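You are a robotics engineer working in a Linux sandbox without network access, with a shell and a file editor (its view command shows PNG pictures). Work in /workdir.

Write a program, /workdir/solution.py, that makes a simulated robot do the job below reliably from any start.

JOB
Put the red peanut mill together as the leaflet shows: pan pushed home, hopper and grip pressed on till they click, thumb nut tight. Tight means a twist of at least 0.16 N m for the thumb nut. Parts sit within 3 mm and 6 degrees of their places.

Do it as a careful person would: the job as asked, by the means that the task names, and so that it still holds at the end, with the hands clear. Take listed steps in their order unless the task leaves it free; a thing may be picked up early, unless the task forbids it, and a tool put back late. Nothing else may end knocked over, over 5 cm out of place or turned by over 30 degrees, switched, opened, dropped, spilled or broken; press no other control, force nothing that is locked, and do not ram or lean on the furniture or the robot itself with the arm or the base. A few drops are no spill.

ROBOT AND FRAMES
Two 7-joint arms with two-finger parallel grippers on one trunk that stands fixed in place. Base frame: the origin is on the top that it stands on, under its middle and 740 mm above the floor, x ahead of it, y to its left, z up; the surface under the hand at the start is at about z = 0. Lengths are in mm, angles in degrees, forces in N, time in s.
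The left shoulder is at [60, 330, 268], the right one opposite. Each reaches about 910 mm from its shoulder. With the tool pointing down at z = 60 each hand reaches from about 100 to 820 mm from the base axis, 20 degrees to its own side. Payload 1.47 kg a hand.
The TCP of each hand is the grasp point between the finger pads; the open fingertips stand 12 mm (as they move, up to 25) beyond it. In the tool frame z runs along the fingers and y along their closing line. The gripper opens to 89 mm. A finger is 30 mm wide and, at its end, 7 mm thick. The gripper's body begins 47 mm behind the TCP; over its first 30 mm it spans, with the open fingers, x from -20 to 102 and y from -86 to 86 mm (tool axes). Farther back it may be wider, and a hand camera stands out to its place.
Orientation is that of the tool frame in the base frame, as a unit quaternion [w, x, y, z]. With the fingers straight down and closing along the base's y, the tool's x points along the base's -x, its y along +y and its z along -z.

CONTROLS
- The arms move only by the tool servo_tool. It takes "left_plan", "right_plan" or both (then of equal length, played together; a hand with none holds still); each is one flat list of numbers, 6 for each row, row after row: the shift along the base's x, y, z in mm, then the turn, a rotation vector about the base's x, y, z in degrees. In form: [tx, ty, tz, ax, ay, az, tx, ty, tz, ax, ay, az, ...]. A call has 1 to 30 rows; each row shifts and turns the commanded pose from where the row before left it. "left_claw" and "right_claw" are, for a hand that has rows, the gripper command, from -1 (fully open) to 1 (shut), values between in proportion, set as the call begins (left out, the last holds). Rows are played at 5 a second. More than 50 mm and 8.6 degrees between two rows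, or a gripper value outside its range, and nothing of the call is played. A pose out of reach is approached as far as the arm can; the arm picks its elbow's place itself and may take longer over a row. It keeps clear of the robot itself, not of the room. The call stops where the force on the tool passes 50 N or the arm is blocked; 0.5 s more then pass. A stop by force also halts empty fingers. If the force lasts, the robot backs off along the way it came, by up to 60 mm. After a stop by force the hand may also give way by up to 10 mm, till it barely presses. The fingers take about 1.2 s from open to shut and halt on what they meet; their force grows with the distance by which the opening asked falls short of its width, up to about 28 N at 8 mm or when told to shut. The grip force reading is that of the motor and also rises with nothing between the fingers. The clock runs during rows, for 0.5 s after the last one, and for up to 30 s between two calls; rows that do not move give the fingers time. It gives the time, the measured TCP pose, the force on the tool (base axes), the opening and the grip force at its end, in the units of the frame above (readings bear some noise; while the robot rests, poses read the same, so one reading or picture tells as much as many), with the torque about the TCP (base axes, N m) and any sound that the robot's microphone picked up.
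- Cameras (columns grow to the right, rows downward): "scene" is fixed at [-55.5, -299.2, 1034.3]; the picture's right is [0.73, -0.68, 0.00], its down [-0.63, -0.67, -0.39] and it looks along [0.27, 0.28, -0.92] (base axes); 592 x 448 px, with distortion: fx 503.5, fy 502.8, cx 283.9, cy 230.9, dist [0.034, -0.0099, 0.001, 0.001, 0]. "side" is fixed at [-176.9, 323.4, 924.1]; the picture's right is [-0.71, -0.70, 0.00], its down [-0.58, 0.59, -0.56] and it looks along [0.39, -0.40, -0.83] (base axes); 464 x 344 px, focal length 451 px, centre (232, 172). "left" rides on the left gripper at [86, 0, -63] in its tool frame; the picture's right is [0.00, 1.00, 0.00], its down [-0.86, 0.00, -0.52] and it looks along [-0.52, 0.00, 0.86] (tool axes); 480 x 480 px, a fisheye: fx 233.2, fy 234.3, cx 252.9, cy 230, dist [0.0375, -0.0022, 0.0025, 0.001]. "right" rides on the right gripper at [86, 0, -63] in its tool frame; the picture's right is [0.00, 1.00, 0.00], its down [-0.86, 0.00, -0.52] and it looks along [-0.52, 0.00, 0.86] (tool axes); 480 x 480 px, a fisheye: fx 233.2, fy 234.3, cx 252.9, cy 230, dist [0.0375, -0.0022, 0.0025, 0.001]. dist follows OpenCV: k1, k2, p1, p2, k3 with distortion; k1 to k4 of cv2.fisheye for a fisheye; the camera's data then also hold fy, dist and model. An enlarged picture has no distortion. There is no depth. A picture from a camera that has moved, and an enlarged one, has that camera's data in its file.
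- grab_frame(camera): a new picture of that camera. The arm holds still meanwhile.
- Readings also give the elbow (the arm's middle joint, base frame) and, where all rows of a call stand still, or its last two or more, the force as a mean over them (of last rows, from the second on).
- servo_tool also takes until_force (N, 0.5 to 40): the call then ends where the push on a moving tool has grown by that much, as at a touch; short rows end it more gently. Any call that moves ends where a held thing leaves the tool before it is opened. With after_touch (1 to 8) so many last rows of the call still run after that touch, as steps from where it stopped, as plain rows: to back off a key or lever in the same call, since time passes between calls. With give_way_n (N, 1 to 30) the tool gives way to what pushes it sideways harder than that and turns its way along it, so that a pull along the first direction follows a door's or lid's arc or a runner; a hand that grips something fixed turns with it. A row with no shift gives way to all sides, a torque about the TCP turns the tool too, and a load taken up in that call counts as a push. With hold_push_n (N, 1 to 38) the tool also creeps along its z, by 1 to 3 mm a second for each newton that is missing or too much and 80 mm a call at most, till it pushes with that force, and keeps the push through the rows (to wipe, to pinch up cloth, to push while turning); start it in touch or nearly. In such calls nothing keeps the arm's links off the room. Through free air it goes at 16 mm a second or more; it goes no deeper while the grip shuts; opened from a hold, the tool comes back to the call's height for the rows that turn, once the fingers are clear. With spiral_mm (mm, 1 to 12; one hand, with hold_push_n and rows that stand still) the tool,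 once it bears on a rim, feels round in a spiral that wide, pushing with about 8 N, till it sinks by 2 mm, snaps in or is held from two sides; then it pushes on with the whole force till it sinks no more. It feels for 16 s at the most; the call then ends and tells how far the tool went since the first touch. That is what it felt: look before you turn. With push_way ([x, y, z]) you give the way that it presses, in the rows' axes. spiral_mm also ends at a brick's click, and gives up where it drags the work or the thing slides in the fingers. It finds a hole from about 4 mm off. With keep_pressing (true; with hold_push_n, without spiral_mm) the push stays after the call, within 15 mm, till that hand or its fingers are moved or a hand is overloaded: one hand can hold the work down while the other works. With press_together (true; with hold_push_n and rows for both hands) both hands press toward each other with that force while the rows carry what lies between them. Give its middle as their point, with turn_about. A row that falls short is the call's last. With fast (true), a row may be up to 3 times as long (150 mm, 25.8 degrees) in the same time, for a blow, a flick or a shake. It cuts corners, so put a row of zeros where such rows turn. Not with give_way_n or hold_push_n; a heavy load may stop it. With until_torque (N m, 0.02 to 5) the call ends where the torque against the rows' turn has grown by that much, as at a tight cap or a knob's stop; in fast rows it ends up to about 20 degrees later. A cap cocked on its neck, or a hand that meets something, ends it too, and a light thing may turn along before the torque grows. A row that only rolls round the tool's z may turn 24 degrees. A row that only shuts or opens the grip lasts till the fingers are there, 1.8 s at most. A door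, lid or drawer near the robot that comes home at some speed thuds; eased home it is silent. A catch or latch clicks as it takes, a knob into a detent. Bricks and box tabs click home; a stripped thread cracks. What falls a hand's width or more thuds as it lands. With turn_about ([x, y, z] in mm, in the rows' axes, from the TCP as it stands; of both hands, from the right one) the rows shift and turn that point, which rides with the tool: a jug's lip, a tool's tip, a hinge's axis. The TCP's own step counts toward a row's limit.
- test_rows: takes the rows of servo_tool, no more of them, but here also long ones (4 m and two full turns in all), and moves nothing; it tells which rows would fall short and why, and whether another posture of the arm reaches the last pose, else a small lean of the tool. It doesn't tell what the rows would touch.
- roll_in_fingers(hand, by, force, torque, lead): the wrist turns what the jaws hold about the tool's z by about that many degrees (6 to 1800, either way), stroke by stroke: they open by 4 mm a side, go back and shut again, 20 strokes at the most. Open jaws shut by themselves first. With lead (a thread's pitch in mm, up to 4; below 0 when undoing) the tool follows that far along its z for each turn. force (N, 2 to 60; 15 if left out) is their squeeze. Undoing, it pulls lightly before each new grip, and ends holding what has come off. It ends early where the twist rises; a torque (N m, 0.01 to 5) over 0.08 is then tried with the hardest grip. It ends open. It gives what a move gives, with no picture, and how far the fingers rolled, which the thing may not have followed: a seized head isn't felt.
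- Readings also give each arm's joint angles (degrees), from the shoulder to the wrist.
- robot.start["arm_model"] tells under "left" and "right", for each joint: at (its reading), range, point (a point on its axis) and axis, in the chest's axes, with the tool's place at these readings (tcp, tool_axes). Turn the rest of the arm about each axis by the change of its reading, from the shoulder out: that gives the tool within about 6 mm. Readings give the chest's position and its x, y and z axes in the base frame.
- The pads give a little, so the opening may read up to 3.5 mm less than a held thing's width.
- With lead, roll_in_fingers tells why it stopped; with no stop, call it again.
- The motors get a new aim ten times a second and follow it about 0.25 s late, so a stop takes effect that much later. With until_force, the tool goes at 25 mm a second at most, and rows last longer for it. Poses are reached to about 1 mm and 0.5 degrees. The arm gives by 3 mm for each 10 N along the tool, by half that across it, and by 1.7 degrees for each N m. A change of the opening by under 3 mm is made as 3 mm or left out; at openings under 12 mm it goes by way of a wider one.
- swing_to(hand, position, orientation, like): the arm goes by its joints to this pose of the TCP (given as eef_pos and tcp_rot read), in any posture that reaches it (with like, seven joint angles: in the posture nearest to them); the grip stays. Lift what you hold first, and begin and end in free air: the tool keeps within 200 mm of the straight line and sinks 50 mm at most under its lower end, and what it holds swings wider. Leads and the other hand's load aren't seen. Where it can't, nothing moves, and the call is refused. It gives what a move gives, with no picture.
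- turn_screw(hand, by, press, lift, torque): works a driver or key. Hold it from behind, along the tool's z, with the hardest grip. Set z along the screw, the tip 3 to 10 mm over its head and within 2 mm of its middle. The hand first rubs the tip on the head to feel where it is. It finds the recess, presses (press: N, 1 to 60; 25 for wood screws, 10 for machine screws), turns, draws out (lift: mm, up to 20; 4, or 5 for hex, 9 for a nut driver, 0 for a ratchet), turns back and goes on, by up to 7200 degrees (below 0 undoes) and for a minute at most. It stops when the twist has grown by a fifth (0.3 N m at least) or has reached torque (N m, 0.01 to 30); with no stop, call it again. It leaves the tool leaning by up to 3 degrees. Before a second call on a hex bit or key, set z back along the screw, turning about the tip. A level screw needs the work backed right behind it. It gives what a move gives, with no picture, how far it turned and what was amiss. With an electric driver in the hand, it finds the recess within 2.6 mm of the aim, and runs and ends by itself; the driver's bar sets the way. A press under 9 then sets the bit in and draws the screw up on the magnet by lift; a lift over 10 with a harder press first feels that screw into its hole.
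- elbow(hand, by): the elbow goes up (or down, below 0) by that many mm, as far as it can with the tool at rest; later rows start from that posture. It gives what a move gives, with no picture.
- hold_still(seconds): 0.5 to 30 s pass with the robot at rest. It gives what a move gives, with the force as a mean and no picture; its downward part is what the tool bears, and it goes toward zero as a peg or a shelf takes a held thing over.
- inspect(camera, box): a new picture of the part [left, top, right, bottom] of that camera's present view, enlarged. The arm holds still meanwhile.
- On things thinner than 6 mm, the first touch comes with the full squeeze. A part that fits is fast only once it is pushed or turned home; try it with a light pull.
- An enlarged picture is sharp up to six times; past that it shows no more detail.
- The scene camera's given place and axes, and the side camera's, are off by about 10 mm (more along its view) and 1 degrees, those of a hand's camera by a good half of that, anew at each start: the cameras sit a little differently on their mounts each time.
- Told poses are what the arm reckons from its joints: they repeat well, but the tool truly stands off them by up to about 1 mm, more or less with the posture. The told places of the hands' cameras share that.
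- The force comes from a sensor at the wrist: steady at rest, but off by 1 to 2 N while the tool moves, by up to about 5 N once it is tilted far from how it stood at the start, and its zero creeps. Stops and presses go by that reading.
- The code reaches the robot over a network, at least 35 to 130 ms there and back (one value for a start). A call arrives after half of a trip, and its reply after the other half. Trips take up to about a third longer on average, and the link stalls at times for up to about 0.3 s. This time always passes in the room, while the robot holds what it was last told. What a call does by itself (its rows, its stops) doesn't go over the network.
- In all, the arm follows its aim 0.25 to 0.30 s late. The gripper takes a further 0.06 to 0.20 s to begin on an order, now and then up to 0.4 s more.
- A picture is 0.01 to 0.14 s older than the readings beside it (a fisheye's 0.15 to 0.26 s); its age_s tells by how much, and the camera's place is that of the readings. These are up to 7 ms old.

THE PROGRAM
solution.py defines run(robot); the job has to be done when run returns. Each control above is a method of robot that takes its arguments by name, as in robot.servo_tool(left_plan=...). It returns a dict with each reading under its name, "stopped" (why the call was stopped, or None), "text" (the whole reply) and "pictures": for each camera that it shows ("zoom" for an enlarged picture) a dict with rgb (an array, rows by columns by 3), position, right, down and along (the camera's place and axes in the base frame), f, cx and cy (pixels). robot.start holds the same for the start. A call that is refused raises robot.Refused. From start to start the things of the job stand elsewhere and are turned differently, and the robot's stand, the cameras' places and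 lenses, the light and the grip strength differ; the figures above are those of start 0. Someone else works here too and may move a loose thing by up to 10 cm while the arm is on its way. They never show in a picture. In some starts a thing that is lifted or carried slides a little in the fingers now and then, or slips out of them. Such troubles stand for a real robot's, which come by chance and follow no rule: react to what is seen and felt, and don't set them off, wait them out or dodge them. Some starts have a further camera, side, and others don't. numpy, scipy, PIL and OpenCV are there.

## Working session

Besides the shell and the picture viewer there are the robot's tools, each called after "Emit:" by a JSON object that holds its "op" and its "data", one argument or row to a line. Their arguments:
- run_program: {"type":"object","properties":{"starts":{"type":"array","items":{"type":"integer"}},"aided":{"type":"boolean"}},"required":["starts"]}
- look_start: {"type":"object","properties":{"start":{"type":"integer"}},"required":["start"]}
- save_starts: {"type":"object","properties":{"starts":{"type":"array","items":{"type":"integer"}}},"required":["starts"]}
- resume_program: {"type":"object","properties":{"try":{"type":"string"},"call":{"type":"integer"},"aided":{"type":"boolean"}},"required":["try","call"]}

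Start 0 reads:
time: 0.0
left_eef_pos: [358.9, 157.0, 354.8]
left_tcp_rot: [0.0, 0.0, 1.0, 0.0]
left_force: [0.0, 0.0, 0.0]
left_wrist_torque: [0.0, 0.0, 0.0]
left_width: 88.8
left_grasp_force: 0.1
left_joint angles: [61.4, -28.4, -23.3, 120.4, -10.9, 86.1, -138.7]
left_elbow: [31.9, 425.0, 549.0]
right_eef_pos: [424.9, -183.7, 278.4]
right_tcp_rot: [0.0, 0.0, 1.0, 0.0]
right_force: [0.0, 0.0, 0.0]
right_wrist_torque: [0.0, 0.0, 0.0]
right_width: 88.8
right_grasp_force: 0.0
right_joint angles: [81.6, -27.6, -49.9, 124.5, -21.5, 75.1, -139.2]
right_elbow: [84.0, -440.0, 543.0]
chest position: [0.1, -0.3, 268.1]
chest axes: [[1.0, 0.0, 0.0], [0.0, 1.0, 0.0], [0.0, 0.0, 1.0]]
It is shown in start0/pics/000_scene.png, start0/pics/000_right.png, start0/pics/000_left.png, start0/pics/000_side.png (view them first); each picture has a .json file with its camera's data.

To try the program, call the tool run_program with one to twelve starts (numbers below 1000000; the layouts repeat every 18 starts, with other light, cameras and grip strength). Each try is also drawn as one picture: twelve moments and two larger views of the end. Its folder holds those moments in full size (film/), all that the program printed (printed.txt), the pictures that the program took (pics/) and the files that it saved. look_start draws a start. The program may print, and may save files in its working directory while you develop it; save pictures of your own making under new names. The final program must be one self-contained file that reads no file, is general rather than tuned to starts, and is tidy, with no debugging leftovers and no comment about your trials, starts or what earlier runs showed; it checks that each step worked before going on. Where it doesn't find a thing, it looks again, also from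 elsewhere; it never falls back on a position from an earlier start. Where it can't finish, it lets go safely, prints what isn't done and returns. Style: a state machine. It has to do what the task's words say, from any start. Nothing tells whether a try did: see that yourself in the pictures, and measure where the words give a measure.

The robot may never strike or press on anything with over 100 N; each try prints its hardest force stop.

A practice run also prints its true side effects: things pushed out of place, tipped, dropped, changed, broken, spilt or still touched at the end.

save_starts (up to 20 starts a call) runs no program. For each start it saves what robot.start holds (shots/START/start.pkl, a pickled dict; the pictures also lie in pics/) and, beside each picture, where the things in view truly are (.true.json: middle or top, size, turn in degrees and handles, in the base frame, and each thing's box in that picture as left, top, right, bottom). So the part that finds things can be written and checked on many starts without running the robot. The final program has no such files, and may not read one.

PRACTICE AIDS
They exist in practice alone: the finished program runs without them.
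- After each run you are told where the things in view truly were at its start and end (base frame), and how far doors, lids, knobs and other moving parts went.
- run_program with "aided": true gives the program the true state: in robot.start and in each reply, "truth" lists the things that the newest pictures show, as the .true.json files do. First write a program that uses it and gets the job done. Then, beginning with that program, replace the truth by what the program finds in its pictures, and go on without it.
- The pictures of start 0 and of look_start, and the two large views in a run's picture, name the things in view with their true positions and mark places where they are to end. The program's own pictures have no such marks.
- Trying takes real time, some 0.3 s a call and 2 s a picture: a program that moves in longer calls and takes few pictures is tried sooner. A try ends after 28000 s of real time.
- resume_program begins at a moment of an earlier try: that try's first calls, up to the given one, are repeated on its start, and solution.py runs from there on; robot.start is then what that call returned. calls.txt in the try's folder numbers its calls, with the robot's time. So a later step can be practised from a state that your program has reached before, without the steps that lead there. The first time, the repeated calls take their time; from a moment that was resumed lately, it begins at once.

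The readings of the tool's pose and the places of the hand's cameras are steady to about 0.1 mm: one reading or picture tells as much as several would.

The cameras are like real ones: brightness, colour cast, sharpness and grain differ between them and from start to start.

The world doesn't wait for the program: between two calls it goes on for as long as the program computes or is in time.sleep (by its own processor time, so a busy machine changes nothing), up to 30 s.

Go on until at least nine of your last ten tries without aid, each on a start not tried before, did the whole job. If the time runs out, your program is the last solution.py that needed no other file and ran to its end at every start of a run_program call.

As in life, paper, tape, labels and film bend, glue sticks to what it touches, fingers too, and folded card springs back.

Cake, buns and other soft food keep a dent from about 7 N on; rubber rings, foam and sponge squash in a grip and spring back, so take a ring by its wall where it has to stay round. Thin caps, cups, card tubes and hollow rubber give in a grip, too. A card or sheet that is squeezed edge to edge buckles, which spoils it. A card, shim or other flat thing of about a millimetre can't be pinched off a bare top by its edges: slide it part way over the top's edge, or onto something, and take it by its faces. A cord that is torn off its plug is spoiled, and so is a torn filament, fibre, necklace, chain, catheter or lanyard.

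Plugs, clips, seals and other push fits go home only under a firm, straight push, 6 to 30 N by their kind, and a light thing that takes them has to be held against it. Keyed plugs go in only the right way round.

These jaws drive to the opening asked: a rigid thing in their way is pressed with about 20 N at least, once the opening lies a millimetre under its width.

```bash
cd /workdir; ls -laR . | head -50; cat start0/pics/*.json; nproc; free -g; python3 -V; pip list 2>/dev/null
```

```text
.:
total 16
drwxr-xr-x  4 agent agent 4096 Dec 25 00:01 .
drwxr-xr-x 22 root  root  4096 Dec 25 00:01 ..
drwxr-xr-x  2 agent agent 4096 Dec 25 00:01 pics
drwxr-xr-x  3 agent agent 4096 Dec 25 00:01 start0

./pics:
total 8
drwxr-xr-x 2 agent agent 4096 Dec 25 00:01 .
drwxr-xr-x 4 agent agent 4096 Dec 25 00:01 ..

./start0:
total 12
drwxr-xr-x 3 agent agent 4096 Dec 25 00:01 .
drwxr-xr-x 4 agent agent 4096 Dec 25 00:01 ..
drwxr-xr-x 2 agent agent 4096 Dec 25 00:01 pics

./start0/pics:
total 1244
drwxr-xr-x 2 agent agent   4096 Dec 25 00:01 .
drwxr-xr-x 3 agent agent   4096 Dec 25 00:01 ..
-rw-r--r-- 1 agent agent    267 Jan  1  1970 000_left.json
-rw-r--r-- 1 agent agent 322000 Jan  1  1970 000_left.png
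-rw-r--r-- 1 agent agent    269 Jan  1  1970 000_right.json
-rw-r--r-- 1 agent agent 305258 Jan  1  1970 000_right.png
-rw-r--r-- 1 agent agent    272 Jan  1  1970 000_scene.json
-rw-r--r-- 1 agent agent 355828 Jan  1  1970 000_scene.png
-rw-r--r-- 1 agent agent    194 Jan  1  1970 000_side.json
-rw-r--r-- 1 agent agent 261219 Jan  1  1970 000_side.png
{"position": [272.9, 157.4, 417.9], "right": [0.0009, 1.0, -0.0019], "down": [0.8556, 0.0002, 0.5177], "along": [0.5177, -0.0021, -0.8556], "f": 233.2, "cx": 252.9, "cy": 230.0, "fy": 234.3, "dist": [0.0375, -0.0022, 0.0025, 0.001], "model": "fisheye", "age_s": 0.18}{"position": [338.7, -183.9, 341.2], "right": [0.0008, 1.0, -0.0026], "down": [0.8557, 0.0007, 0.5175], "along": [0.5175, -0.0026, -0.8557], "f": 233.2, "cx": 252.9, "cy": 230.0, "fy": 234.3, "dist": [0.0375, -0.0022, 0.0025, 0.001], "model": "fisheye", "age_s": 0.227}{"position": [-55.5, -299.2, 1034.3], "right": [0.7299, -0.6835, 0.0], "down": [-0.6299, -0.6727, -0.3882], "along": [0.2654, 0.2834, -0.9216], "f": 503.5, "cx": 283.9, "cy": 230.9, "fy": 502.8, "dist": [0.034, -0.0099, 0.001, 0.001, 0], "model": "radial", "age_s": 0.082}{"position": [-176.9, 323.4, 924.1], "right": [-0.7142, -0.7, 0.0], "down": [-0.5795, 0.5913, -0.5609], "along": [0.3926, -0.4006, -0.8279], "f": 450.6, "cx": 232.0, "cy": 172.0, "age_s": 0.089}2
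               total        used        free      shared  buff/cache   available
Mem:               3           0           3           0           0           3
Swap:              0           0           0
Python 3.13.15
```

View /workdir/start0/pics/000_scene.png

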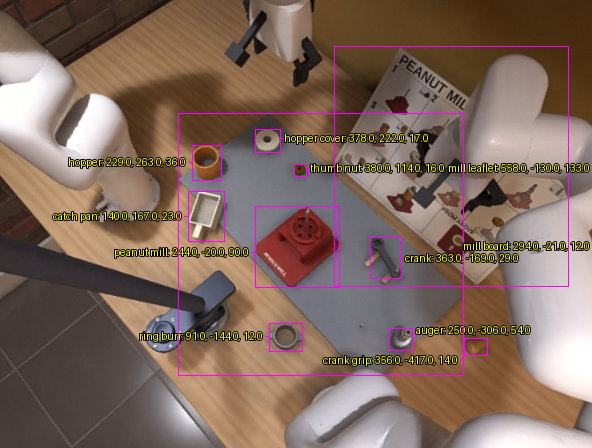

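View /workdir/start0/pics/000_right.png

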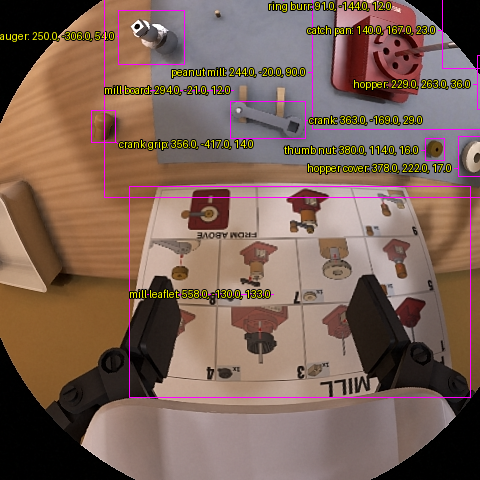

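View /workdir/start0/pics/000_left.png

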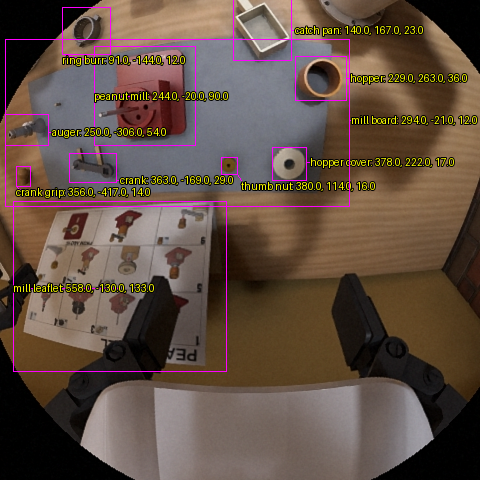

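View /workdir/start0/pics/000_side.png

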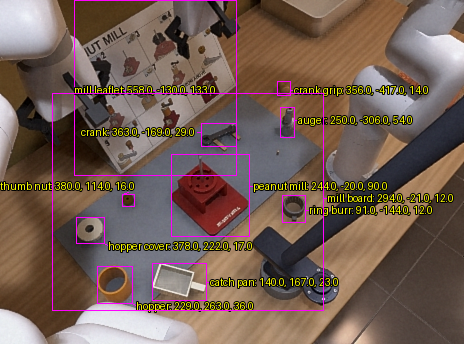

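Emit:
{"op": "save_starts", "data": {
  "starts": [0,1,2,3,4,5,6,7,8,9,10,11,12,13,14,15,16,17]
}}

```text
shots/0: start.pkl, pics/000_scene.true.json, pics/000_right.true.json, pics/000_left.true.json, pics/000_side.true.json
shots/1: start.pkl, pics/000_scene.true.json, pics/000_right.true.json, pics/000_left.true.json, pics/000_side.true.json
shots/2: start.pkl, pics/000_scene.true.json, pics/000_right.true.json, pics/000_left.true.json, pics/000_side.true.json
shots/3: start.pkl, pics/000_scene.true.json, pics/000_right.true.json, pics/000_left.true.json, pics/000_side.true.json
shots/4: start.pkl, pics/000_scene.true.json, pics/000_right.true.json, pics/000_left.true.json, pics/000_side.true.json
shots/5: start.pkl, pics/000_scene.true.json, pics/000_right.true.json, pics/000_left.true.json, pics/000_side.true.json
shots/6: start.pkl, pics/000_scene.true.json, pics/000_right.true.json, pics/000_left.true.json, pics/000_side.true.json
shots/7: start.pkl, pics/000_scene.true.json, pics/000_right.true.json, pics/000_left.true.json, pics/000_side.true.json
shots/8: start.pkl, pics/000_scene.true.json, pics/000_right.true.json, pics/000_left.true.json, pics/000_side.true.json
shots/9: start.pkl, pics/000_scene.true.json, pics/000_right.true.json, pics/000_left.true.json, pics/000_side.true.json
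shots/10: start.pkl, pics/000_scene.true.json, pics/000_right.true.json, pics/000_left.true.json, pics/000_side.true.json
shots/11: start.pkl, pics/000_scene.true.json, pics/000_right.true.json, pics/000_left.true.json, pics/000_side.true.json
shots/12: start.pkl, pics/000_scene.true.json, pics/000_right.true.json, pics/000_left.true.json, pics/000_side.true.json
shots/13: start.pkl, pics/000_scene.true.json, pics/000_right.true.json, pics/000_left.true.json, pics/000_side.true.json
shots/14: start.pkl, pics/000_scene.true.json, pics/000_right.true.json, pics/000_left.true.json, pics/000_side.true.json
shots/15: start.pkl, pics/000_scene.true.json, pics/000_right.true.json, pics/000_left.true.json, pics/000_side.true.json
shots/16: start.pkl, pics/000_scene.true.json, pics/000_right.true.json, pics/000_left.true.json, pics/000_side.true.json
shots/17: start.pkl, pics/000_scene.true.json, pics/000_right.true.json, pics/000_left.true.json, pics/000_side.true.json
```

```bash
cd /workdir; ls shots/0 shots/0/pics; cat shots/0/pics/000_scene.true.json; echo; python3 -c "
import pickle
d=pickle.load(open('shots/0/start.pkl','rb'))
for k,v in d.items():
    if k=='pictures':
        for c,p in v.items(): print(c,{kk:(vv if kk!='rgb' else vv.shape) for kk,vv in p.items()})
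    else: print(k,repr(v))
"; python3 -c "
import numpy,scipy,cv2,PIL;print(numpy.__version__,scipy.__version__,cv2.__version__,PIL.__version__)
import matplotlib"; which gcc g++ cc
```

```text
shots/0:
pics
start.pkl

shots/0/pics:
000_left.json
000_left.png
000_left.true.json
000_right.json
000_right.png
000_right.true.json
000_scene.json
000_scene.png
000_scene.true.json
000_side.json
000_side.png
000_side.true.json
{"time_s": 0.0, "things": [{"name": "peanut mill", "centre": [244.0, -20.0, 90.0], "size": [124.0, 150.0, 164.0], "yaw": -91.0, "tilt": 0, "foot_top_z": [8.0, 173.0], "box": [255, 206, 339, 287]}, {"name": "catch pan", "centre": [140.0, 167.0, 23.0], "size": [52.0, 105.0, 36.0], "yaw": -60.0, "tilt": 9, "foot_top_z": [-4.0, 50.0], "box": [188, 191, 224, 241]}, {"name": "ring burr", "centre": [91.0, -144.0, 12.0], "size": [67.0, 51.0, 24.0], "yaw": -47.0, "tilt": 0, "foot_top_z": [0.0, 24.0], "box": [269, 323, 302, 351]}, {"name": "auger", "centre": [250.0, -306.0, 54.0], "size": [34.0, 34.0, 91.0], "yaw": 122.0, "tilt": 0, "foot_top_z": [8.0, 99.0], "box": [389, 328, 412, 350]}, {"name": "hopper cover", "centre": [378.0, 222.0, 17.0], "size": [59.0, 59.0, 18.0], "yaw": 101.0, "tilt": 0, "foot_top_z": [8.0, 26.0], "box": [255, 129, 280, 152]}, {"name": "crank", "centre": [363.0, -169.0, 29.0], "size": [100.0, 29.0, 26.0], "yaw": -107.0, "tilt": 0, "foot_top_z": [16.0, 42.0], "box": [370, 237, 401, 278]}, {"name": "hopper", "centre": [229.0, 263.0, 36.0], "size": [59.0, 59.0, 56.0], "yaw": -175.0, "tilt": 0, "foot_top_z": [8.0, 64.0], "box": [192, 145, 221, 180]}, {"name": "thumb nut", "centre": [380.0, 114.0, 16.0], "size": [27.0, 27.0, 15.0], "yaw": 69.0, "tilt": 0, "foot_top_z": [8.0, 23.0], "box": [294, 164, 306, 176]}, {"name": "crank grip", "centre":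 [356.0, -417.0, 14.0], "size": [29.0, 29.0, 38.0], "yaw": -99.0, "tilt": 82, "foot_top_z": [-8.0, 35.0], "box": [464, 338, 487, 355]}, {"name": "mill leaflet", "centre": [558.0, -130.0, 133.0], "size": [420.0, 193.0, 265.0], "yaw": -89.0, "tilt": 0, "foot_top_z": [0.0, 265.0], "box": [334, 46, 568, 286]}, {"name": "mill board", "centre": [294.0, -21.0, 12.0], "size": [620.0, 280.0, 24.0], "yaw": -91.0, "tilt": 0, "foot_top_z": [0.0, 24.0], "box": [178, 113, 463, 375]}]}
stopped None
text 'time: 0.0\nleft_eef_pos: [358.9, 157.0, 354.8]\nleft_tcp_rot: [0.0, 0.0, 1.0, 0.0]\nleft_force: [0.0, 0.0, 0.0]\nleft_wrist_torque: [0.0, 0.0, 0.0]\nleft_width: 88.8\nleft_grasp_force: 0.1\nleft_joint angles: [61.4, -28.4, -23.3, 120.4, -10.9, 86.1, -138.7]\nleft_elbow: [31.9, 425.0, 549.0]\nright_eef_pos: [424.9, -183.7, 278.4]\nright_tcp_rot: [0.0, 0.0, 1.0, 0.0]\nright_force: [0.0, 0.0, 0.0]\nright_wrist_torque: [0.0, 0.0, 0.0]\nright_width: 88.8\nright_grasp_force: 0.0\nright_joint angles: [81.6, -27.6, -49.9, 124.5, -21.5, 75.1, -139.2]\nright_elbow: [84.0, -440.0, 543.0]\nchest position: [0.1, -0.3, 268.1]\nchest axes: [[1.0, 0.0, 0.0], [0.0, 1.0, 0.0], [0.0, 0.0, 1.0]]'
time 0.0
left_eef_pos [358.9, 157.0, 354.8]
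left_tcp_rot [0.0, 0.0, 1.0, 0.0]
left_force [0.0, 0.0, 0.0]
left_wrist_torque [0.0, 0.0, 0.0]
left_width 88.8
left_grasp_force 0.1
left_joint angles [61.4, -28.4, -23.3, 120.4, -10.9, 86.1, -138.7]
left_elbow [31.9, 425.0, 549.0]
right_eef_pos [424.9, -183.7, 278.4]
right_tcp_rot [0.0, 0.0, 1.0, 0.0]
right_force [0.0, 0.0, 0.0]
right_wrist_torque [0.0, 0.0, 0.0]
right_width 88.8
right_grasp_force 0.0
right_joint angles [81.6, -27.6, -49.9, 124.5, -21.5, 75.1, -139.2]
right_elbow [84.0, -440.0, 543.0]
chest position [0.1, -0.3, 268.1]
chest axes [[1.0, 0.0, 0.0], [0.0, 1.0, 0.0], [0.0, 0.0, 1.0]]
scene {'position': array([ -55.5, -299.2, 1034.3]), 'right': array([ 0.7299, -0.6835,  0.    ]), 'down': array([-0.6299, -0.6727, -0.3882]), 'along': array([ 0.2654,  0.2834, -0.9216]), 'f': 503.5, 'cx': 283.9, 'cy': 230.9, 'fy': 502.8, 'dist': array([ 0.034 , -0.0099,  0.001 ,  0.001 ,  0.    ]), 'model': 'radial', 'age_s': 0.082, 'rgb': (448, 592, 3)}
right {'position': array([ 338.7, -183.9,  341.2]), 'right': array([ 8.0e-04,  1.0e+00, -2.6e-03]), 'down': array([8.557e-01, 7.000e-04, 5.175e-01]), 'along': array([ 0.5175, -0.0026, -0.8557]), 'f': 233.2, 'cx': 252.9, 'cy': 230.0, 'fy': 234.3, 'dist': array([ 0.0375, -0.0022,  0.0025,  0.001 ]), 'model': 'fisheye', 'age_s': 0.227, 'rgb': (480, 480, 3)}
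left {'position': array([272.9, 157.4, 417.9]), 'right': array([ 9.0e-04,  1.0e+00, -1.9e-03]), 'down': array([8.556e-01, 2.000e-04, 5.177e-01]), 'along': array([ 0.5177, -0.0021, -0.8556]), 'f': 233.2, 'cx': 252.9, 'cy': 230.0, 'fy': 234.3, 'dist': array([ 0.0375, -0.0022,  0.0025,  0.001 ]), 'model': 'fisheye', 'age_s': 0.18, 'rgb': (480, 480, 3)}
side {'position': array([-176.9,  323.4,  924.1]), 'right': array([-0.7142, -0.7   ,  0.    ]), 'down': array([-0.5795,  0.5913, -0.5609]), 'along': array([ 0.3926, -0.4006, -0.8279]), 'f': 450.6, 'cx': 232.0, 'cy': 172.0, 'age_s': 0.089, 'rgb': (344, 464, 3)}
arm_model {'left': {'at': [61.37, -28.43, -23.33, 120.36, -10.91, 86.15, -138.66], 'range': [[-175.0, 175.0], [-116.0, 118.0], [-175.0, 175.0], [-3.0, 181.0], [-175.0, 175.0], [-95.0, 178.0], [-175.0, 175.0]], 'point': [[60.0, 330.0, 0.0], [60.0, 330.0, 0.0], [-6.8, 452.4, 257.7], [31.7, 425.2, 280.7], [301.8, 207.1, 333.6], [301.8, 207.1, 333.6], [358.9, 156.9, 236.6]], 'axis': [[0.0, 0.0, -1.0], [0.8778, 0.4791, 0.0], [0.2281, -0.4179, -0.8794], [0.6391, 0.7456, -0.1886], [-0.7491, 0.6591, 0.0672], [0.6606, 0.7508, 0.0003], [-0.0002, -0.0003, 1.0]], 'slides': [False, False, False, False, False, False, False], 'tcp': [358.9, 156.9, 86.8], 'tool_axes': [[-1.0, 0.0001, -0.0002], [0.0001, 1.0, 0.0003], [0.0002, 0.0003, -1.0]]}, 'right': {'at': [81.56, -27.55, -49.94, 124.52, -21.5, 75.11, -139.19], 'range': [[-175.0, 175.0], [-116.0, 118.0], [-175.0, 175.0], [-3.0, 181.0], [-175.0, 175.0], [-95.0, 178.0], [-175.0, 175.0]], 'point': [[60.0, -330.0, 0.0], [60.0, -330.0, 0.0], [40.1, -464.1, 259.8], [84.3, -440.3, 275.4], [367.3, -233.3, 257.0], [367.3, -233.3, 257.0], [424.8, -183.6, 160.0]], 'axis': [[0.0, 0.0, 1.0], [-0.9892, 0.1467, 0.0], [-0.0679, -0.4575, 0.8866], [-0.537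, 0.7657, 0.354], [0.7313, 0.6318, -0.2572], [-0.6538, 0.7567, -0.0001], [0.0, -0.0002, -1.0]], 'slides': [False, False, False, False, False, False, False], 'tcp': [424.8, -183.7, 10.2], 'tool_axes': [[-1.0, -0.0003, 0.0], [-0.0003, 1.0, -0.0002], [0.0, -0.0002, -1.0]]}}
2.3.5 1.16.1 4.12.0 12.3.0Traceback (most recent call last):
  File "<string>", line 3, in <module>
    import matplotlib
ModuleNotFoundError: No module named 'matplotlib'
which: no gcc in (/usr/local/sbin:/usr/local/bin:/usr/sbin:/usr/bin:/sbin:/bin)
which: no g++ in (/usr/local/sbin:/usr/local/bin:/usr/sbin:/usr/bin:/sbin:/bin)
which: no cc in (/usr/local/sbin:/usr/local/bin:/usr/sbin:/usr/bin:/sbin:/bin)
```

```bash
cd /workdir; mkdir -p tools view; cat > tools/sheet.py <<'E'
import pickle,numpy as np,cv2,json,glob
for part in range(3):
    ims=[]
    for s in range(part*6,part*6+6):
        d=pickle.load(open(f'shots/{s}/start.pkl','rb'))
        im=d['pictures']['scene']['rgb'][:,:,::-1].copy()
        im=cv2.resize(im,(592,448))
        cv2.putText(im,str(s),(5,25),0,0.9,(0,255,255),2)
        ims.append(im)
    cv2.imwrite(f'view/sheet{part}.png',np.vstack([np.hstack(ims[:3]),np.hstack(ims[3:])]))
for s in range(18):
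    d=pickle.load(open(f'shots/{s}/start.pkl','rb'))
    T={}
    for f in glob.glob(f'shots/{s}/pics/*.true.json'):
        for t in json.load(open(f))['things']: T[t['name']]=t
    print(s,d['left_eef_pos'],d['right_eef_pos'],d['chest position'],{k:v['rgb'].shape for k,v in d['pictures'].items()},d['pictures']['scene']['position'])
    for k in sorted(T):
        t=T[k];print('   ',k,t['centre'],t['size'],t['yaw'],t['tilt'],t['foot_top_z'])
E
python3 tools/sheet.py
```

```text
0 [358.9, 157.0, 354.8] [424.9, -183.7, 278.4] [0.1, -0.3, 268.1] {'scene': (448, 592, 3), 'right': (480, 480, 3), 'left': (480, 480, 3), 'side': (344, 464, 3)} [ -55.5 -299.2 1034.3]
    auger [250.0, -306.0, 54.0] [34.0, 34.0, 91.0] 122.0 0 [8.0, 99.0]
    catch pan [140.0, 167.0, 23.0] [52.0, 105.0, 36.0] -60.0 9 [-4.0, 50.0]
    crank [363.0, -169.0, 29.0] [100.0, 29.0, 26.0] -107.0 0 [16.0, 42.0]
    crank grip [356.0, -417.0, 14.0] [29.0, 29.0, 38.0] -99.0 82 [-8.0, 35.0]
    hopper [229.0, 263.0, 36.0] [59.0, 59.0, 56.0] -175.0 0 [8.0, 64.0]
    hopper cover [378.0, 222.0, 17.0] [59.0, 59.0, 18.0] 101.0 0 [8.0, 26.0]
    mill board [294.0, -21.0, 12.0] [620.0, 280.0, 24.0] -91.0 0 [0.0, 24.0]
    mill leaflet [558.0, -130.0, 133.0] [420.0, 193.0, 265.0] -89.0 0 [0.0, 265.0]
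    peanut mill [244.0, -20.0, 90.0] [124.0, 150.0, 164.0] -91.0 0 [8.0, 173.0]
    ring burr [91.0, -144.0, 12.0] [67.0, 51.0, 24.0] -47.0 0 [0.0, 24.0]
    thumb nut [380.0, 114.0, 16.0] [27.0, 27.0, 15.0] 69.0 0 [8.0, 23.0]
1 [367.7, 282.0, 372.2] [377.4, -105.0, 319.6] [0.2, -0.1, 268.1] {'scene': (448, 592, 3), 'right': (480, 480, 3), 'left': (480, 480, 3), 'side': (344, 464, 3)} [  15.5  -73.6 1045.7]
    auger [285.0, -304.0, 15.0] [34.0, 34.0, 91.0] -13.0 90 [-7.0, 38.0]
    catch pan [256.0, 202.0, 26.0] [52.0, 105.0, 36.0] 51.0 0 [8.0, 44.0]
    crank [452.0, -94.0, 21.0] [100.0, 29.0, 26.0] -82.0 0 [8.0, 34.0]
    crank grip [437.0, -341.0, 14.0] [29.0, 29.0, 38.0] 117.0 84 [-2.0, 30.0]
    hopper [283.0, 349.0, 36.0] [59.0, 59.0, 56.0] -138.0 0 [8.0, 64.0]
    hopper cover [368.0, 298.0, 17.0] [59.0, 59.0, 18.0] -7.0 0 [8.0, 26.0]
    mill board [329.0, 61.0, 12.0] [620.0, 280.0, 24.0] -94.0 0 [0.0, 24.0]
    mill leaflet [611.0, 8.0, 133.0] [420.0, 193.0, 265.0] -91.0 0 [0.0, 265.0]
    peanut mill [279.0, 64.0, 90.0] [124.0, 150.0, 164.0] -94.0 0 [8.0, 173.0]
    ring burr [226.0, -110.0, 20.0] [67.0, 51.0, 24.0] 179.0 0 [8.0, 32.0]
    thumb nut [464.0, 184.0, 16.0] [27.0, 27.0, 15.0] 37.0 0 [8.0, 23.0]
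2 [420.1, 194.3, 297.8] [380.6, -93.1, 298.1] [0.0, 0.2, 268.0] {'scene': (448, 592, 3), 'right': (480, 480, 3), 'left': (480, 480, 3), 'side': (344, 464, 3)} [  49.8  125.9 1006.7]
    auger [392.0, -259.0, 54.0] [34.0, 34.0, 91.0] 172.0 0 [8.0, 99.0]
    catch pan [205.0, 154.0, 26.0] [52.0, 105.0, 36.0] 101.0 0 [8.0, 44.0]
    crank [382.0, -208.0, 21.0] [100.0, 29.0, 26.0] 0.0 0 [8.0, 34.0]
    crank grip [284.0, -336.0, 14.0] [29.0, 29.0, 38.0] -63.0 83 [-8.0, 35.0]
    hopper [254.0, 306.0, 36.0] [59.0, 59.0, 56.0] -43.0 0 [8.0, 64.0]
    hopper cover [404.0, 283.0, 17.0] [59.0, 59.0, 18.0] -101.0 0 [8.0, 26.0]
    mill board [335.0, 25.0, 12.0] [620.0, 280.0, 24.0] -90.0 0 [0.0, 24.0]
    mill leaflet [615.0, 66.0, 133.0] [420.0, 193.0, 265.0] -91.0 0 [0.0, 265.0]
    peanut mill [285.0, 25.0, 90.0] [124.0, 150.0, 164.0] -90.0 0 [8.0, 173.0]
    ring burr [301.0, -101.0, 20.0] [67.0, 51.0, 24.0] -91.0 0 [8.0, 32.0]
    thumb nut [481.0, -86.0, 12.0] [27.0, 27.0, 15.0] 55.0 48 [-7.0, 31.0]
3 [392.2, 245.8, 348.2] [445.2, -127.2, 270.2] [0.0, -0.3, 268.3] {'scene': (448, 592, 3), 'right': (480, 480, 3), 'left': (480, 480, 3), 'side': (344, 464, 3)} [-36.3 154.5 969.8]
    auger [383.0, -307.0, 54.0] [34.0, 34.0, 91.0] 171.0 0 [8.0, 99.0]
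    catch pan [160.0, 228.0, 18.0] [52.0, 105.0, 36.0] 65.0 0 [0.0, 36.0]
    crank [437.0, -129.0, 21.0] [100.0, 29.0, 26.0] 65.0 0 [8.0, 34.0]
    crank grip [122.0, -156.0, 14.0] [29.0, 29.0, 38.0] -179.0 83 [-8.0, 35.0]
    hopper [307.0, 254.0, 36.0] [59.0, 59.0, 56.0] 0.0 0 [8.0, 64.0]
    hopper cover [419.0, 215.0, 17.0] [59.0, 59.0, 18.0] -170.0 0 [8.0, 26.0]
    mill board [337.0, -3.0, 12.0] [620.0, 280.0, 24.0] -90.0 0 [0.0, 24.0]
    mill leaflet [603.0, 41.0, 133.0] [420.0, 193.0, 265.0] -88.0 0 [0.0, 265.0]
    peanut mill [351.0, 74.0, 90.0] [124.0, 150.0, 164.0] 78.0 0 [8.0, 173.0]
    ring burr [311.0, -279.0, 20.0] [67.0, 51.0, 24.0] 62.0 0 [8.0, 32.0]
    thumb nut [384.0, 364.0, 8.0] [27.0, 27.0, 15.0] -1.0 0 [0.0, 15.0]
4 [391.8, 383.8, 335.2] [525.0, -14.1, 304.1] [0.0, -0.1, 267.8] {'scene': (448, 592, 3), 'right': (480, 480, 3), 'left': (480, 480, 3), 'side': (344, 464, 3)} [-25.5 -17.2 983.7]
    auger [430.0, -213.0, 54.0] [34.0, 34.0, 91.0] -13.0 0 [8.0, 99.0]
    catch pan [351.0, 189.0, 26.0] [52.0, 105.0, 36.0] 64.0 0 [8.0, 44.0]
    crank [233.0, -65.0, 21.0] [100.0, 29.0, 26.0] 7.0 0 [8.0, 34.0]
    crank grip [221.0, -188.0, 22.0] [29.0, 29.0, 38.0] 112.0 83 [0.0, 43.0]
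    hopper [262.0, 307.0, 36.0] [59.0, 59.0, 56.0] 17.0 0 [8.0, 64.0]
    hopper cover [385.0, 289.0, 17.0] [59.0, 59.0, 18.0] -92.0 0 [8.0, 26.0]
    mill board [328.0, 31.0, 12.0] [620.0, 280.0, 24.0] -94.0 0 [0.0, 24.0]
    mill leaflet [605.0, -7.0, 133.0] [420.0, 193.0, 265.0] -91.0 0 [0.0, 265.0]
    peanut mill [278.0, 34.0, 90.0] [124.0, 150.0, 164.0] -94.0 0 [8.0, 173.0]
    ring burr [169.0, 193.0, 12.0] [67.0, 51.0, 24.0] 135.0 0 [0.0, 24.0]
    thumb nut [451.0, 274.0, 16.0] [27.0, 27.0, 15.0] -56.0 0 [8.0, 23.0]
5 [318.1, 39.3, 372.4] [320.2, -225.2, 368.1] [-0.2, 0.0, 268.0] {'scene': (448, 592, 3), 'right': (480, 480, 3), 'left': (480, 480, 3), 'side': (344, 464, 3)} [-21.5 -43.3 999.1]
    auger [209.0, -246.0, 54.0] [34.0, 34.0, 91.0] 98.0 0 [8.0, 99.0]
    catch pan [278.0, 94.0, 26.0] [52.0, 105.0, 36.0] -5.0 0 [8.0, 44.0]
    crank [370.0, -189.0, 26.0] [100.0, 29.0, 26.0] 47.0 8 [7.0, 46.0]
    crank grip [270.0, -276.0, 22.0] [29.0, 29.0, 38.0] 11.0 84 [6.0, 38.0]
    hopper [420.0, 89.0, 36.0] [59.0, 59.0, 56.0] -115.0 0 [8.0, 64.0]
    hopper cover [145.0, 120.0, 9.0] [59.0, 59.0, 18.0] -49.0 0 [0.0, 18.0]
    mill board [340.0, -34.0, 12.0] [620.0, 280.0, 24.0] -90.0 0 [0.0, 24.0]
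    mill leaflet [609.0, -13.0, 133.0] [420.0, 193.0, 265.0] -91.0 0 [0.0, 265.0]
    peanut mill [290.0, -34.0, 90.0] [124.0, 150.0, 164.0] -90.0 0 [8.0, 173.0]
    ring burr [185.0, -161.0, 17.0] [67.0, 51.0, 24.0] -105.0 12 [-2.0, 36.0]
    thumb nut [477.0, -188.0, 16.0] [27.0, 27.0, 15.0] 6.0 0 [8.0, 23.0]
6 [384.6, 76.4, 283.5] [398.7, -287.5, 358.2] [-0.0, -0.0, 268.0] {'scene': (448, 592, 3), 'right': (480, 480, 3), 'left': (480, 480, 3), 'side': (344, 464, 3)} [  63.6 -257.3 1041.3]
    auger [436.0, -381.0, 54.0] [34.0, 34.0, 91.0] -121.0 0 [8.0, 99.0]
    catch pan [383.0, 115.0, 26.0] [52.0, 105.0, 36.0] -84.0 0 [8.0, 44.0]
    crank [339.0, -268.0, 28.0] [100.0, 29.0, 26.0] -56.0 13 [7.0, 50.0]
    crank grip [200.0, -308.0, 22.0] [29.0, 29.0, 38.0] -113.0 84 [6.0, 38.0]
    hopper [213.0, 20.0, 36.0] [59.0, 59.0, 56.0] 173.0 0 [8.0, 64.0]
    hopper cover [375.0, 282.0, 9.0] [59.0, 59.0, 18.0] 7.0 0 [0.0, 18.0]
    mill board [311.0, -95.0, 12.0] [620.0, 280.0, 24.0] -89.0 0 [0.0, 24.0]
    mill leaflet [613.0, -51.0, 133.0] [420.0, 193.0, 265.0] -91.0 0 [0.0, 265.0]
    peanut mill [296.0, -110.0, 90.0] [124.0, 150.0, 164.0] -83.0 0 [8.0, 173.0]
    ring burr [150.0, -204.0, 16.0] [67.0, 51.0, 24.0] -44.0 10 [-3.0, 35.0]
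    thumb nut [171.0, 102.0, 16.0] [27.0, 27.0, 15.0] -33.0 0 [8.0, 23.0]
7 [386.3, 67.1, 337.9] [395.5, -239.9, 318.3] [0.1, -0.1, 267.9] {'scene': (448, 592, 3), 'right': (480, 480, 3), 'left': (480, 480, 3), 'side': (344, 464, 3)} [-239.5 -147.5 1327.7]
    auger [341.0, -455.0, 46.0] [34.0, 34.0, 91.0] -80.0 0 [0.0, 91.0]
    catch pan [144.0, 52.0, 22.0] [52.0, 105.0, 36.0] -119.0 7 [-3.0, 47.0]
    crank [348.0, -245.0, 26.0] [100.0, 29.0, 26.0] -91.0 28 [6.0, 45.0]
    crank grip [248.0, -397.0, 16.0] [29.0, 29.0, 38.0] -141.0 104 [-8.0, 39.0]
    hopper [345.0, 236.0, 36.0] [59.0, 59.0, 56.0] -122.0 0 [8.0, 64.0]
    hopper cover [365.0, 67.0, 17.0] [59.0, 59.0, 18.0] 42.0 0 [8.0, 26.0]
    mill board [322.0, -69.0, 12.0] [620.0, 280.0, 24.0] -88.0 0 [0.0, 24.0]
    mill leaflet [597.0, -2.0, 133.0] [420.0, 193.0, 265.0] -89.0 0 [0.0, 265.0]
    peanut mill [272.0, -71.0, 90.0] [124.0, 150.0, 164.0] -88.0 0 [8.0, 173.0]
    ring burr [187.0, -195.0, 20.0] [67.0, 51.0, 24.0] -129.0 0 [8.0, 32.0]
    thumb nut [440.0, 198.0, 16.0] [27.0, 27.0, 15.0] -52.0 0 [8.0, 23.0]
8 [378.7, 266.5, 325.1] [382.8, -81.6, 368.8] [0.0, -0.0, 268.0] {'scene': (448, 592, 3), 'right': (480, 480, 3), 'left': (480, 480, 3), 'side': (344, 464, 3)} [-34.9 101.3 990.4]
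    auger [447.0, -147.0, 54.0] [34.0, 34.0, 91.0] 94.0 0 [8.0, 99.0]
    catch pan [201.0, 132.0, 25.0] [52.0, 105.0, 36.0] -15.0 14 [-2.0, 51.0]
    crank [397.0, -83.0, 29.0] [100.0, 29.0, 26.0] 165.0 0 [16.0, 42.0]
    crank grip [414.0, -228.0, 16.0] [29.0, 29.0, 38.0] -143.0 104 [-8.0, 39.0]
    hopper [357.0, 368.0, 36.0] [59.0, 59.0, 56.0] 60.0 0 [8.0, 64.0]
    hopper cover [440.0, 271.0, 17.0] [59.0, 59.0, 18.0] -156.0 0 [8.0, 26.0]
    mill board [347.0, 98.0, 12.0] [620.0, 280.0, 24.0] -91.0 0 [0.0, 24.0]
    mill leaflet [611.0, 66.0, 133.0] [420.0, 193.0, 265.0] -91.0 0 [0.0, 265.0]
    peanut mill [346.0, 60.0, 90.0] [124.0, 150.0, 164.0] 165.0 0 [8.0, 173.0]
    ring burr [192.0, -102.0, 18.0] [67.0, 51.0, 24.0] 63.0 14 [-3.0, 39.0]
    thumb nut [205.0, 353.0, 12.0] [27.0, 27.0, 15.0] -101.0 49 [-5.0, 30.0]
9 [415.7, 352.6, 303.8] [389.2, -43.0, 293.3] [0.1, 0.0, 268.0] {'scene': (448, 592, 3), 'right': (480, 480, 3), 'left': (480, 480, 3), 'side': (344, 464, 3)} [ -45.2  -98.1 1032.2]
    auger [285.0, -336.0, 15.0] [34.0, 34.0, 91.0] 171.0 92 [-7.0, 37.0]
    catch pan [155.0, 188.0, 24.0] [52.0, 105.0, 36.0] 49.0 6 [0.0, 47.0]
    crank [274.0, 215.0, 21.0] [100.0, 29.0, 26.0] 110.0 0 [8.0, 34.0]
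    crank grip [279.0, -150.0, 22.0] [29.0, 29.0, 38.0] 156.0 84 [6.0, 38.0]
    hopper [359.0, 219.0, 36.0] [59.0, 59.0, 56.0] -78.0 0 [8.0, 64.0]
    hopper cover [402.0, 339.0, 17.0] [59.0, 59.0, 18.0] -155.0 0 [8.0, 26.0]
    mill board [310.0, 48.0, 12.0] [620.0, 280.0, 24.0] -94.0 0 [0.0, 24.0]
    mill leaflet [600.0, 64.0, 133.0] [420.0, 193.0, 265.0] -91.0 0 [0.0, 265.0]
    peanut mill [338.0, 59.0, 90.0] [124.0, 150.0, 164.0] -5.0 0 [8.0, 173.0]
    ring burr [214.0, 59.0, 20.0] [67.0, 51.0, 24.0] -94.0 0 [8.0, 32.0]
    thumb nut [252.0, 431.0, 8.0] [27.0, 27.0, 15.0] 37.0 0 [0.0, 15.0]
10 [353.4, 168.7, 338.1] [437.0, -151.7, 273.4] [0.2, 0.0, 268.1] {'scene': (448, 592, 3), 'right': (480, 480, 3), 'left': (480, 480, 3), 'side': (344, 464, 3)} [ -45.2  -93.4 1039.5]
    auger [180.0, -355.0, 15.0] [34.0, 34.0, 91.0] 171.0 92 [-7.0, 37.0]
    catch pan [301.0, 130.0, 26.0] [52.0, 105.0, 36.0] 92.0 0 [8.0, 44.0]
    crank [244.0, -139.0, 21.0] [100.0, 29.0, 26.0] 155.0 0 [8.0, 34.0]
    crank grip [388.0, -143.0, 22.0] [29.0, 29.0, 38.0] -99.0 83 [0.0, 43.0]
    hopper [290.0, 237.0, 36.0] [59.0, 59.0, 56.0] 80.0 0 [8.0, 64.0]
    hopper cover [361.0, 328.0, 15.0] [59.0, 59.0, 18.0] -46.0 16 [-5.0, 35.0]
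    mill board [292.0, 13.0, 12.0] [620.0, 280.0, 24.0] -92.0 0 [0.0, 24.0]
    mill leaflet [560.0, -25.0, 133.0] [420.0, 193.0, 265.0] -90.0 0 [0.0, 265.0]
    peanut mill [243.0, 15.0, 90.0] [124.0, 150.0, 164.0] -92.0 0 [8.0, 173.0]
    ring burr [375.0, -305.0, 19.0] [67.0, 51.0, 24.0] 145.0 20 [-5.0, 44.0]
    thumb nut [394.0, 155.0, 16.0] [27.0, 27.0, 15.0] 35.0 0 [8.0, 23.0]
11 [433.9, 161.0, 299.7] [336.2, -200.1, 353.8] [0.1, -0.1, 268.0] {'scene': (448, 592, 3), 'right': (480, 480, 3), 'left': (480, 480, 3), 'side': (344, 464, 3)} [  66.1  -29.6 1023.7]
    auger [262.0, -173.0, 54.0] [34.0, 34.0, 91.0] 101.0 0 [8.0, 99.0]
    catch pan [392.0, 188.0, 26.0] [52.0, 105.0, 36.0] 127.0 0 [8.0, 44.0]
    crank [123.0, -187.0, 19.0] [100.0, 29.0, 26.0] 2.0 6 [0.0, 37.0]
    crank grip [433.0, -262.0, 19.0] [29.0, 29.0, 38.0] 16.0 65 [-8.0, 45.0]
    hopper [283.0, 271.0, 36.0] [59.0, 59.0, 56.0] -27.0 0 [8.0, 64.0]
    hopper cover [188.0, 240.0, 17.0] [59.0, 59.0, 18.0] 0.0 0 [8.0, 26.0]
    mill board [285.0, -25.0, 12.0] [620.0, 280.0, 24.0] -90.0 0 [0.0, 24.0]
    mill leaflet [560.0, -25.0, 133.0] [420.0, 193.0, 265.0] -90.0 0 [0.0, 265.0]
    peanut mill [233.0, -43.0, 90.0] [124.0, 150.0, 164.0] 152.0 0 [8.0, 173.0]
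    ring burr [257.0, -340.0, 19.0] [67.0, 51.0, 24.0] -174.0 19 [-2.0, 40.0]
    thumb nut [235.0, 171.0, 16.0] [27.0, 27.0, 15.0] 102.0 0 [8.0, 23.0]
12 [318.8, 34.3, 372.9] [469.6, -466.0, 290.3] [-0.0, -0.1, 267.9] {'scene': (448, 592, 3), 'right': (480, 480, 3), 'left': (480, 480, 3), 'side': (344, 464, 3)} [  26.7  -48.9 1045. ]
    auger [157.0, -497.0, 15.0] [34.0, 34.0, 91.0] 2.0 92 [-7.0, 37.0]
    catch pan [117.0, 114.0, 25.0] [52.0, 105.0, 36.0] 12.0 13 [0.0, 50.0]
    crank [375.0, -217.0, 26.0] [100.0, 29.0, 26.0] -165.0 14 [7.0, 44.0]
    crank grip [474.0, -324.0, 14.0] [29.0, 29.0, 38.0] -158.0 84 [-8.0, 35.0]
    hopper [255.0, 105.0, 36.0] [59.0, 59.0, 56.0] -20.0 0 [8.0, 64.0]
    hopper cover [368.0, 175.0, 17.0] [59.0, 59.0, 18.0] -72.0 0 [8.0, 26.0]
    mill board [276.0, -111.0, 12.0] [620.0, 280.0, 24.0] -87.0 0 [0.0, 24.0]
    mill leaflet [555.0, -90.0, 133.0] [420.0, 193.0, 265.0] -87.0 0 [0.0, 265.0]
    peanut mill [226.0, -114.0, 90.0] [124.0, 150.0, 164.0] -87.0 0 [8.0, 173.0]
    ring burr [340.0, -435.0, 17.0] [67.0, 51.0, 24.0] -144.0 12 [-3.0, 37.0]
    thumb nut [401.0, 44.0, 16.0] [27.0, 27.0, 15.0] 106.0 0 [8.0, 23.0]
13 [398.5, 234.0, 269.9] [436.5, -153.0, 296.5] [0.0, -0.1, 268.0] {'scene': (448, 592, 3), 'right': (480, 480, 3), 'left': (480, 480, 3), 'side': (344, 464, 3)} [ 48.3 203.4 962.4]
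    auger [377.0, -130.0, 54.0] [34.0, 34.0, 91.0] -97.0 0 [8.0, 99.0]
    catch pan [264.0, 158.0, 26.0] [52.0, 105.0, 36.0] 117.0 0 [8.0, 44.0]
    crank [268.0, -248.0, 21.0] [100.0, 29.0, 26.0] -25.0 0 [8.0, 34.0]
    crank grip [441.0, -248.0, 22.0] [29.0, 29.0, 38.0] 25.0 82 [5.0, 39.0]
    hopper [362.0, 328.0, 36.0] [59.0, 59.0, 56.0] -70.0 0 [8.0, 64.0]
    hopper cover [424.0, 173.0, 17.0] [59.0, 59.0, 18.0] 172.0 0 [8.0, 26.0]
    mill board [329.0, 27.0, 12.0] [620.0, 280.0, 24.0] -94.0 0 [0.0, 24.0]
    mill leaflet [608.0, -2.0, 133.0] [420.0, 193.0, 265.0] -91.0 0 [0.0, 265.0]
    peanut mill [279.0, 30.0, 90.0] [124.0, 150.0, 164.0] -94.0 0 [8.0, 173.0]
    ring burr [448.0, -114.0, 20.0] [67.0, 51.0, 24.0] 178.0 0 [8.0, 32.0]
    thumb nut [262.0, 338.0, 16.0] [27.0, 27.0, 15.0] -4.0 0 [8.0, 23.0]
14 [444.6, 128.1, 272.3] [353.1, -169.1, 365.3] [-0.1, -0.2, 268.0] {'scene': (448, 592, 3), 'right': (480, 480, 3), 'left': (480, 480, 3), 'side': (344, 464, 3)} [ 100.5 -211.7 1011.8]
    auger [174.0, -190.0, 46.0] [34.0, 34.0, 91.0] -139.0 0 [0.0, 91.0]
    catch pan [365.0, 92.0, 26.0] [52.0, 105.0, 36.0] 1.0 0 [8.0, 44.0]
    crank [351.0, -281.0, 21.0] [100.0, 29.0, 26.0] -32.0 0 [8.0, 34.0]
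    crank grip [53.0, -205.0, 14.0] [29.0, 29.0, 38.0] -83.0 83 [-8.0, 35.0]
    hopper [441.0, 115.0, 36.0] [59.0, 59.0, 56.0] -83.0 0 [8.0, 64.0]
    hopper cover [485.0, 206.0, 17.0] [59.0, 59.0, 18.0] 117.0 0 [8.0, 26.0]
    mill board [352.0, -61.0, 12.0] [620.0, 280.0, 24.0] -90.0 0 [0.0, 24.0]
    mill leaflet [610.0, -101.0, 133.0] [420.0, 193.0, 265.0] -89.0 0 [0.0, 265.0]
    peanut mill [386.0, -53.0, 90.0] [124.0, 150.0, 164.0] 103.0 0 [8.0, 173.0]
    ring burr [314.0, -188.0, 20.0] [67.0, 51.0, 24.0] 76.0 0 [8.0, 32.0]
    thumb nut [297.0, 80.0, 16.0] [27.0, 27.0, 15.0] 34.0 0 [8.0, 23.0]
15 [412.5, 210.6, 279.0] [381.3, -85.7, 319.4] [-0.2, -0.0, 267.9] {'scene': (448, 592, 3), 'right': (480, 480, 3), 'left': (480, 480, 3), 'side': (344, 464, 3)} [  42.7  142.6 1024.1]
    auger [115.0, -99.0, 46.0] [34.0, 34.0, 91.0] -110.0 0 [0.0, 91.0]
    catch pan [373.0, 362.0, 26.0] [52.0, 105.0, 36.0] 43.0 0 [8.0, 44.0]
    crank [336.0, -76.0, 25.0] [100.0, 29.0, 26.0] -29.0 5 [8.0, 43.0]
    crank grip [458.0, -261.0, 14.0] [29.0, 29.0, 38.0] -67.0 83 [-8.0, 35.0]
    hopper [260.0, 353.0, 36.0] [59.0, 59.0, 56.0] -161.0 0 [8.0, 64.0]
    hopper cover [408.0, 224.0, 17.0] [59.0, 59.0, 18.0] 177.0 0 [8.0, 26.0]
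    mill board [349.0, 83.0, 12.0] [620.0, 280.0, 24.0] -90.0 0 [0.0, 24.0]
    mill leaflet [606.0, 76.0, 133.0] [420.0, 193.0, 265.0] -89.0 0 [0.0, 265.0]
    peanut mill [299.0, 84.0, 90.0] [124.0, 150.0, 164.0] -90.0 0 [8.0, 173.0]
    ring burr [271.0, -201.0, 20.0] [67.0, 51.0, 24.0] 17.0 0 [8.0, 32.0]
    thumb nut [498.0, 320.0, 12.0] [27.0, 27.0, 15.0] -83.0 44 [-5.0, 28.0]
16 [428.3, 175.1, 299.6] [443.7, -131.5, 289.8] [-0.1, 0.0, 268.1] {'scene': (448, 592, 3), 'right': (480, 480, 3), 'left': (480, 480, 3), 'side': (344, 464, 3)} [-132.6  104.1 1026.4]
    auger [126.0, -224.0, 15.0] [34.0, 34.0, 91.0] 106.0 92 [-8.0, 37.0]
    catch pan [283.0, 168.0, 26.0] [52.0, 105.0, 36.0] -92.0 0 [8.0, 44.0]
    crank [422.0, -160.0, 25.0] [100.0, 29.0, 26.0] -145.0 26 [6.0, 44.0]
    crank grip [403.0, -316.0, 14.0] [29.0, 29.0, 38.0] -129.0 83 [-8.0, 35.0]
    hopper [322.0, 266.0, 36.0] [59.0, 59.0, 56.0] -98.0 0 [8.0, 64.0]
    hopper cover [138.0, 197.0, 9.0] [59.0, 59.0, 18.0] -114.0 0 [0.0, 18.0]
    mill board [335.0, 31.0, 12.0] [620.0, 280.0, 24.0] -92.0 0 [0.0, 24.0]
    mill leaflet [610.0, 25.0, 133.0] [420.0, 193.0, 265.0] -90.0 0 [0.0, 265.0]
    peanut mill [313.0, 29.0, 90.0] [124.0, 150.0, 164.0] -175.0 0 [8.0, 173.0]
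    ring burr [196.0, -105.0, 20.0] [67.0, 51.0, 24.0] -77.0 0 [8.0, 32.0]
    thumb nut [438.0, 327.0, 16.0] [27.0, 27.0, 15.0] -141.0 0 [8.0, 23.0]
17 [436.9, 152.2, 285.6] [362.4, -147.4, 359.7] [0.0, -0.0, 268.1] {'scene': (448, 592, 3), 'right': (480, 480, 3), 'left': (480, 480, 3), 'side': (344, 464, 3)} [-15.9  11.8 999.2]
    auger [443.0, -234.0, 54.0] [34.0, 34.0, 91.0] 13.0 0 [8.0, 99.0]
    catch pan [305.0, 119.0, 26.0] [52.0, 105.0, 36.0] -11.0 0 [8.0, 44.0]
    crank [442.0, 172.0, 21.0] [100.0, 29.0, 26.0] -163.0 0 [8.0, 34.0]
    crank grip [331.0, -235.0, 22.0] [29.0, 29.0, 38.0] -14.0 84 [6.0, 38.0]
    hopper [210.0, 169.0, 36.0] [59.0, 59.0, 56.0] -85.0 0 [8.0, 64.0]
    hopper cover [333.0, 291.0, 14.0] [59.0, 59.0, 18.0] 38.0 14 [-4.0, 33.0]
    mill board [341.0, -31.0, 12.0] [620.0, 280.0, 24.0] -87.0 0 [0.0, 24.0]
    mill leaflet [618.0, -73.0, 133.0] [420.0, 193.0, 265.0] -90.0 0 [0.0, 265.0]
    peanut mill [348.0, -47.0, 90.0] [124.0, 150.0, 164.0] 43.0 0 [8.0, 173.0]
    ring burr [214.0, -254.0, 20.0] [67.0, 51.0, 24.0] -1.0 0 [8.0, 32.0]
    thumb nut [213.0, 15.0, 16.0] [27.0, 27.0, 15.0] -51.0 0 [8.0, 23.0]
```

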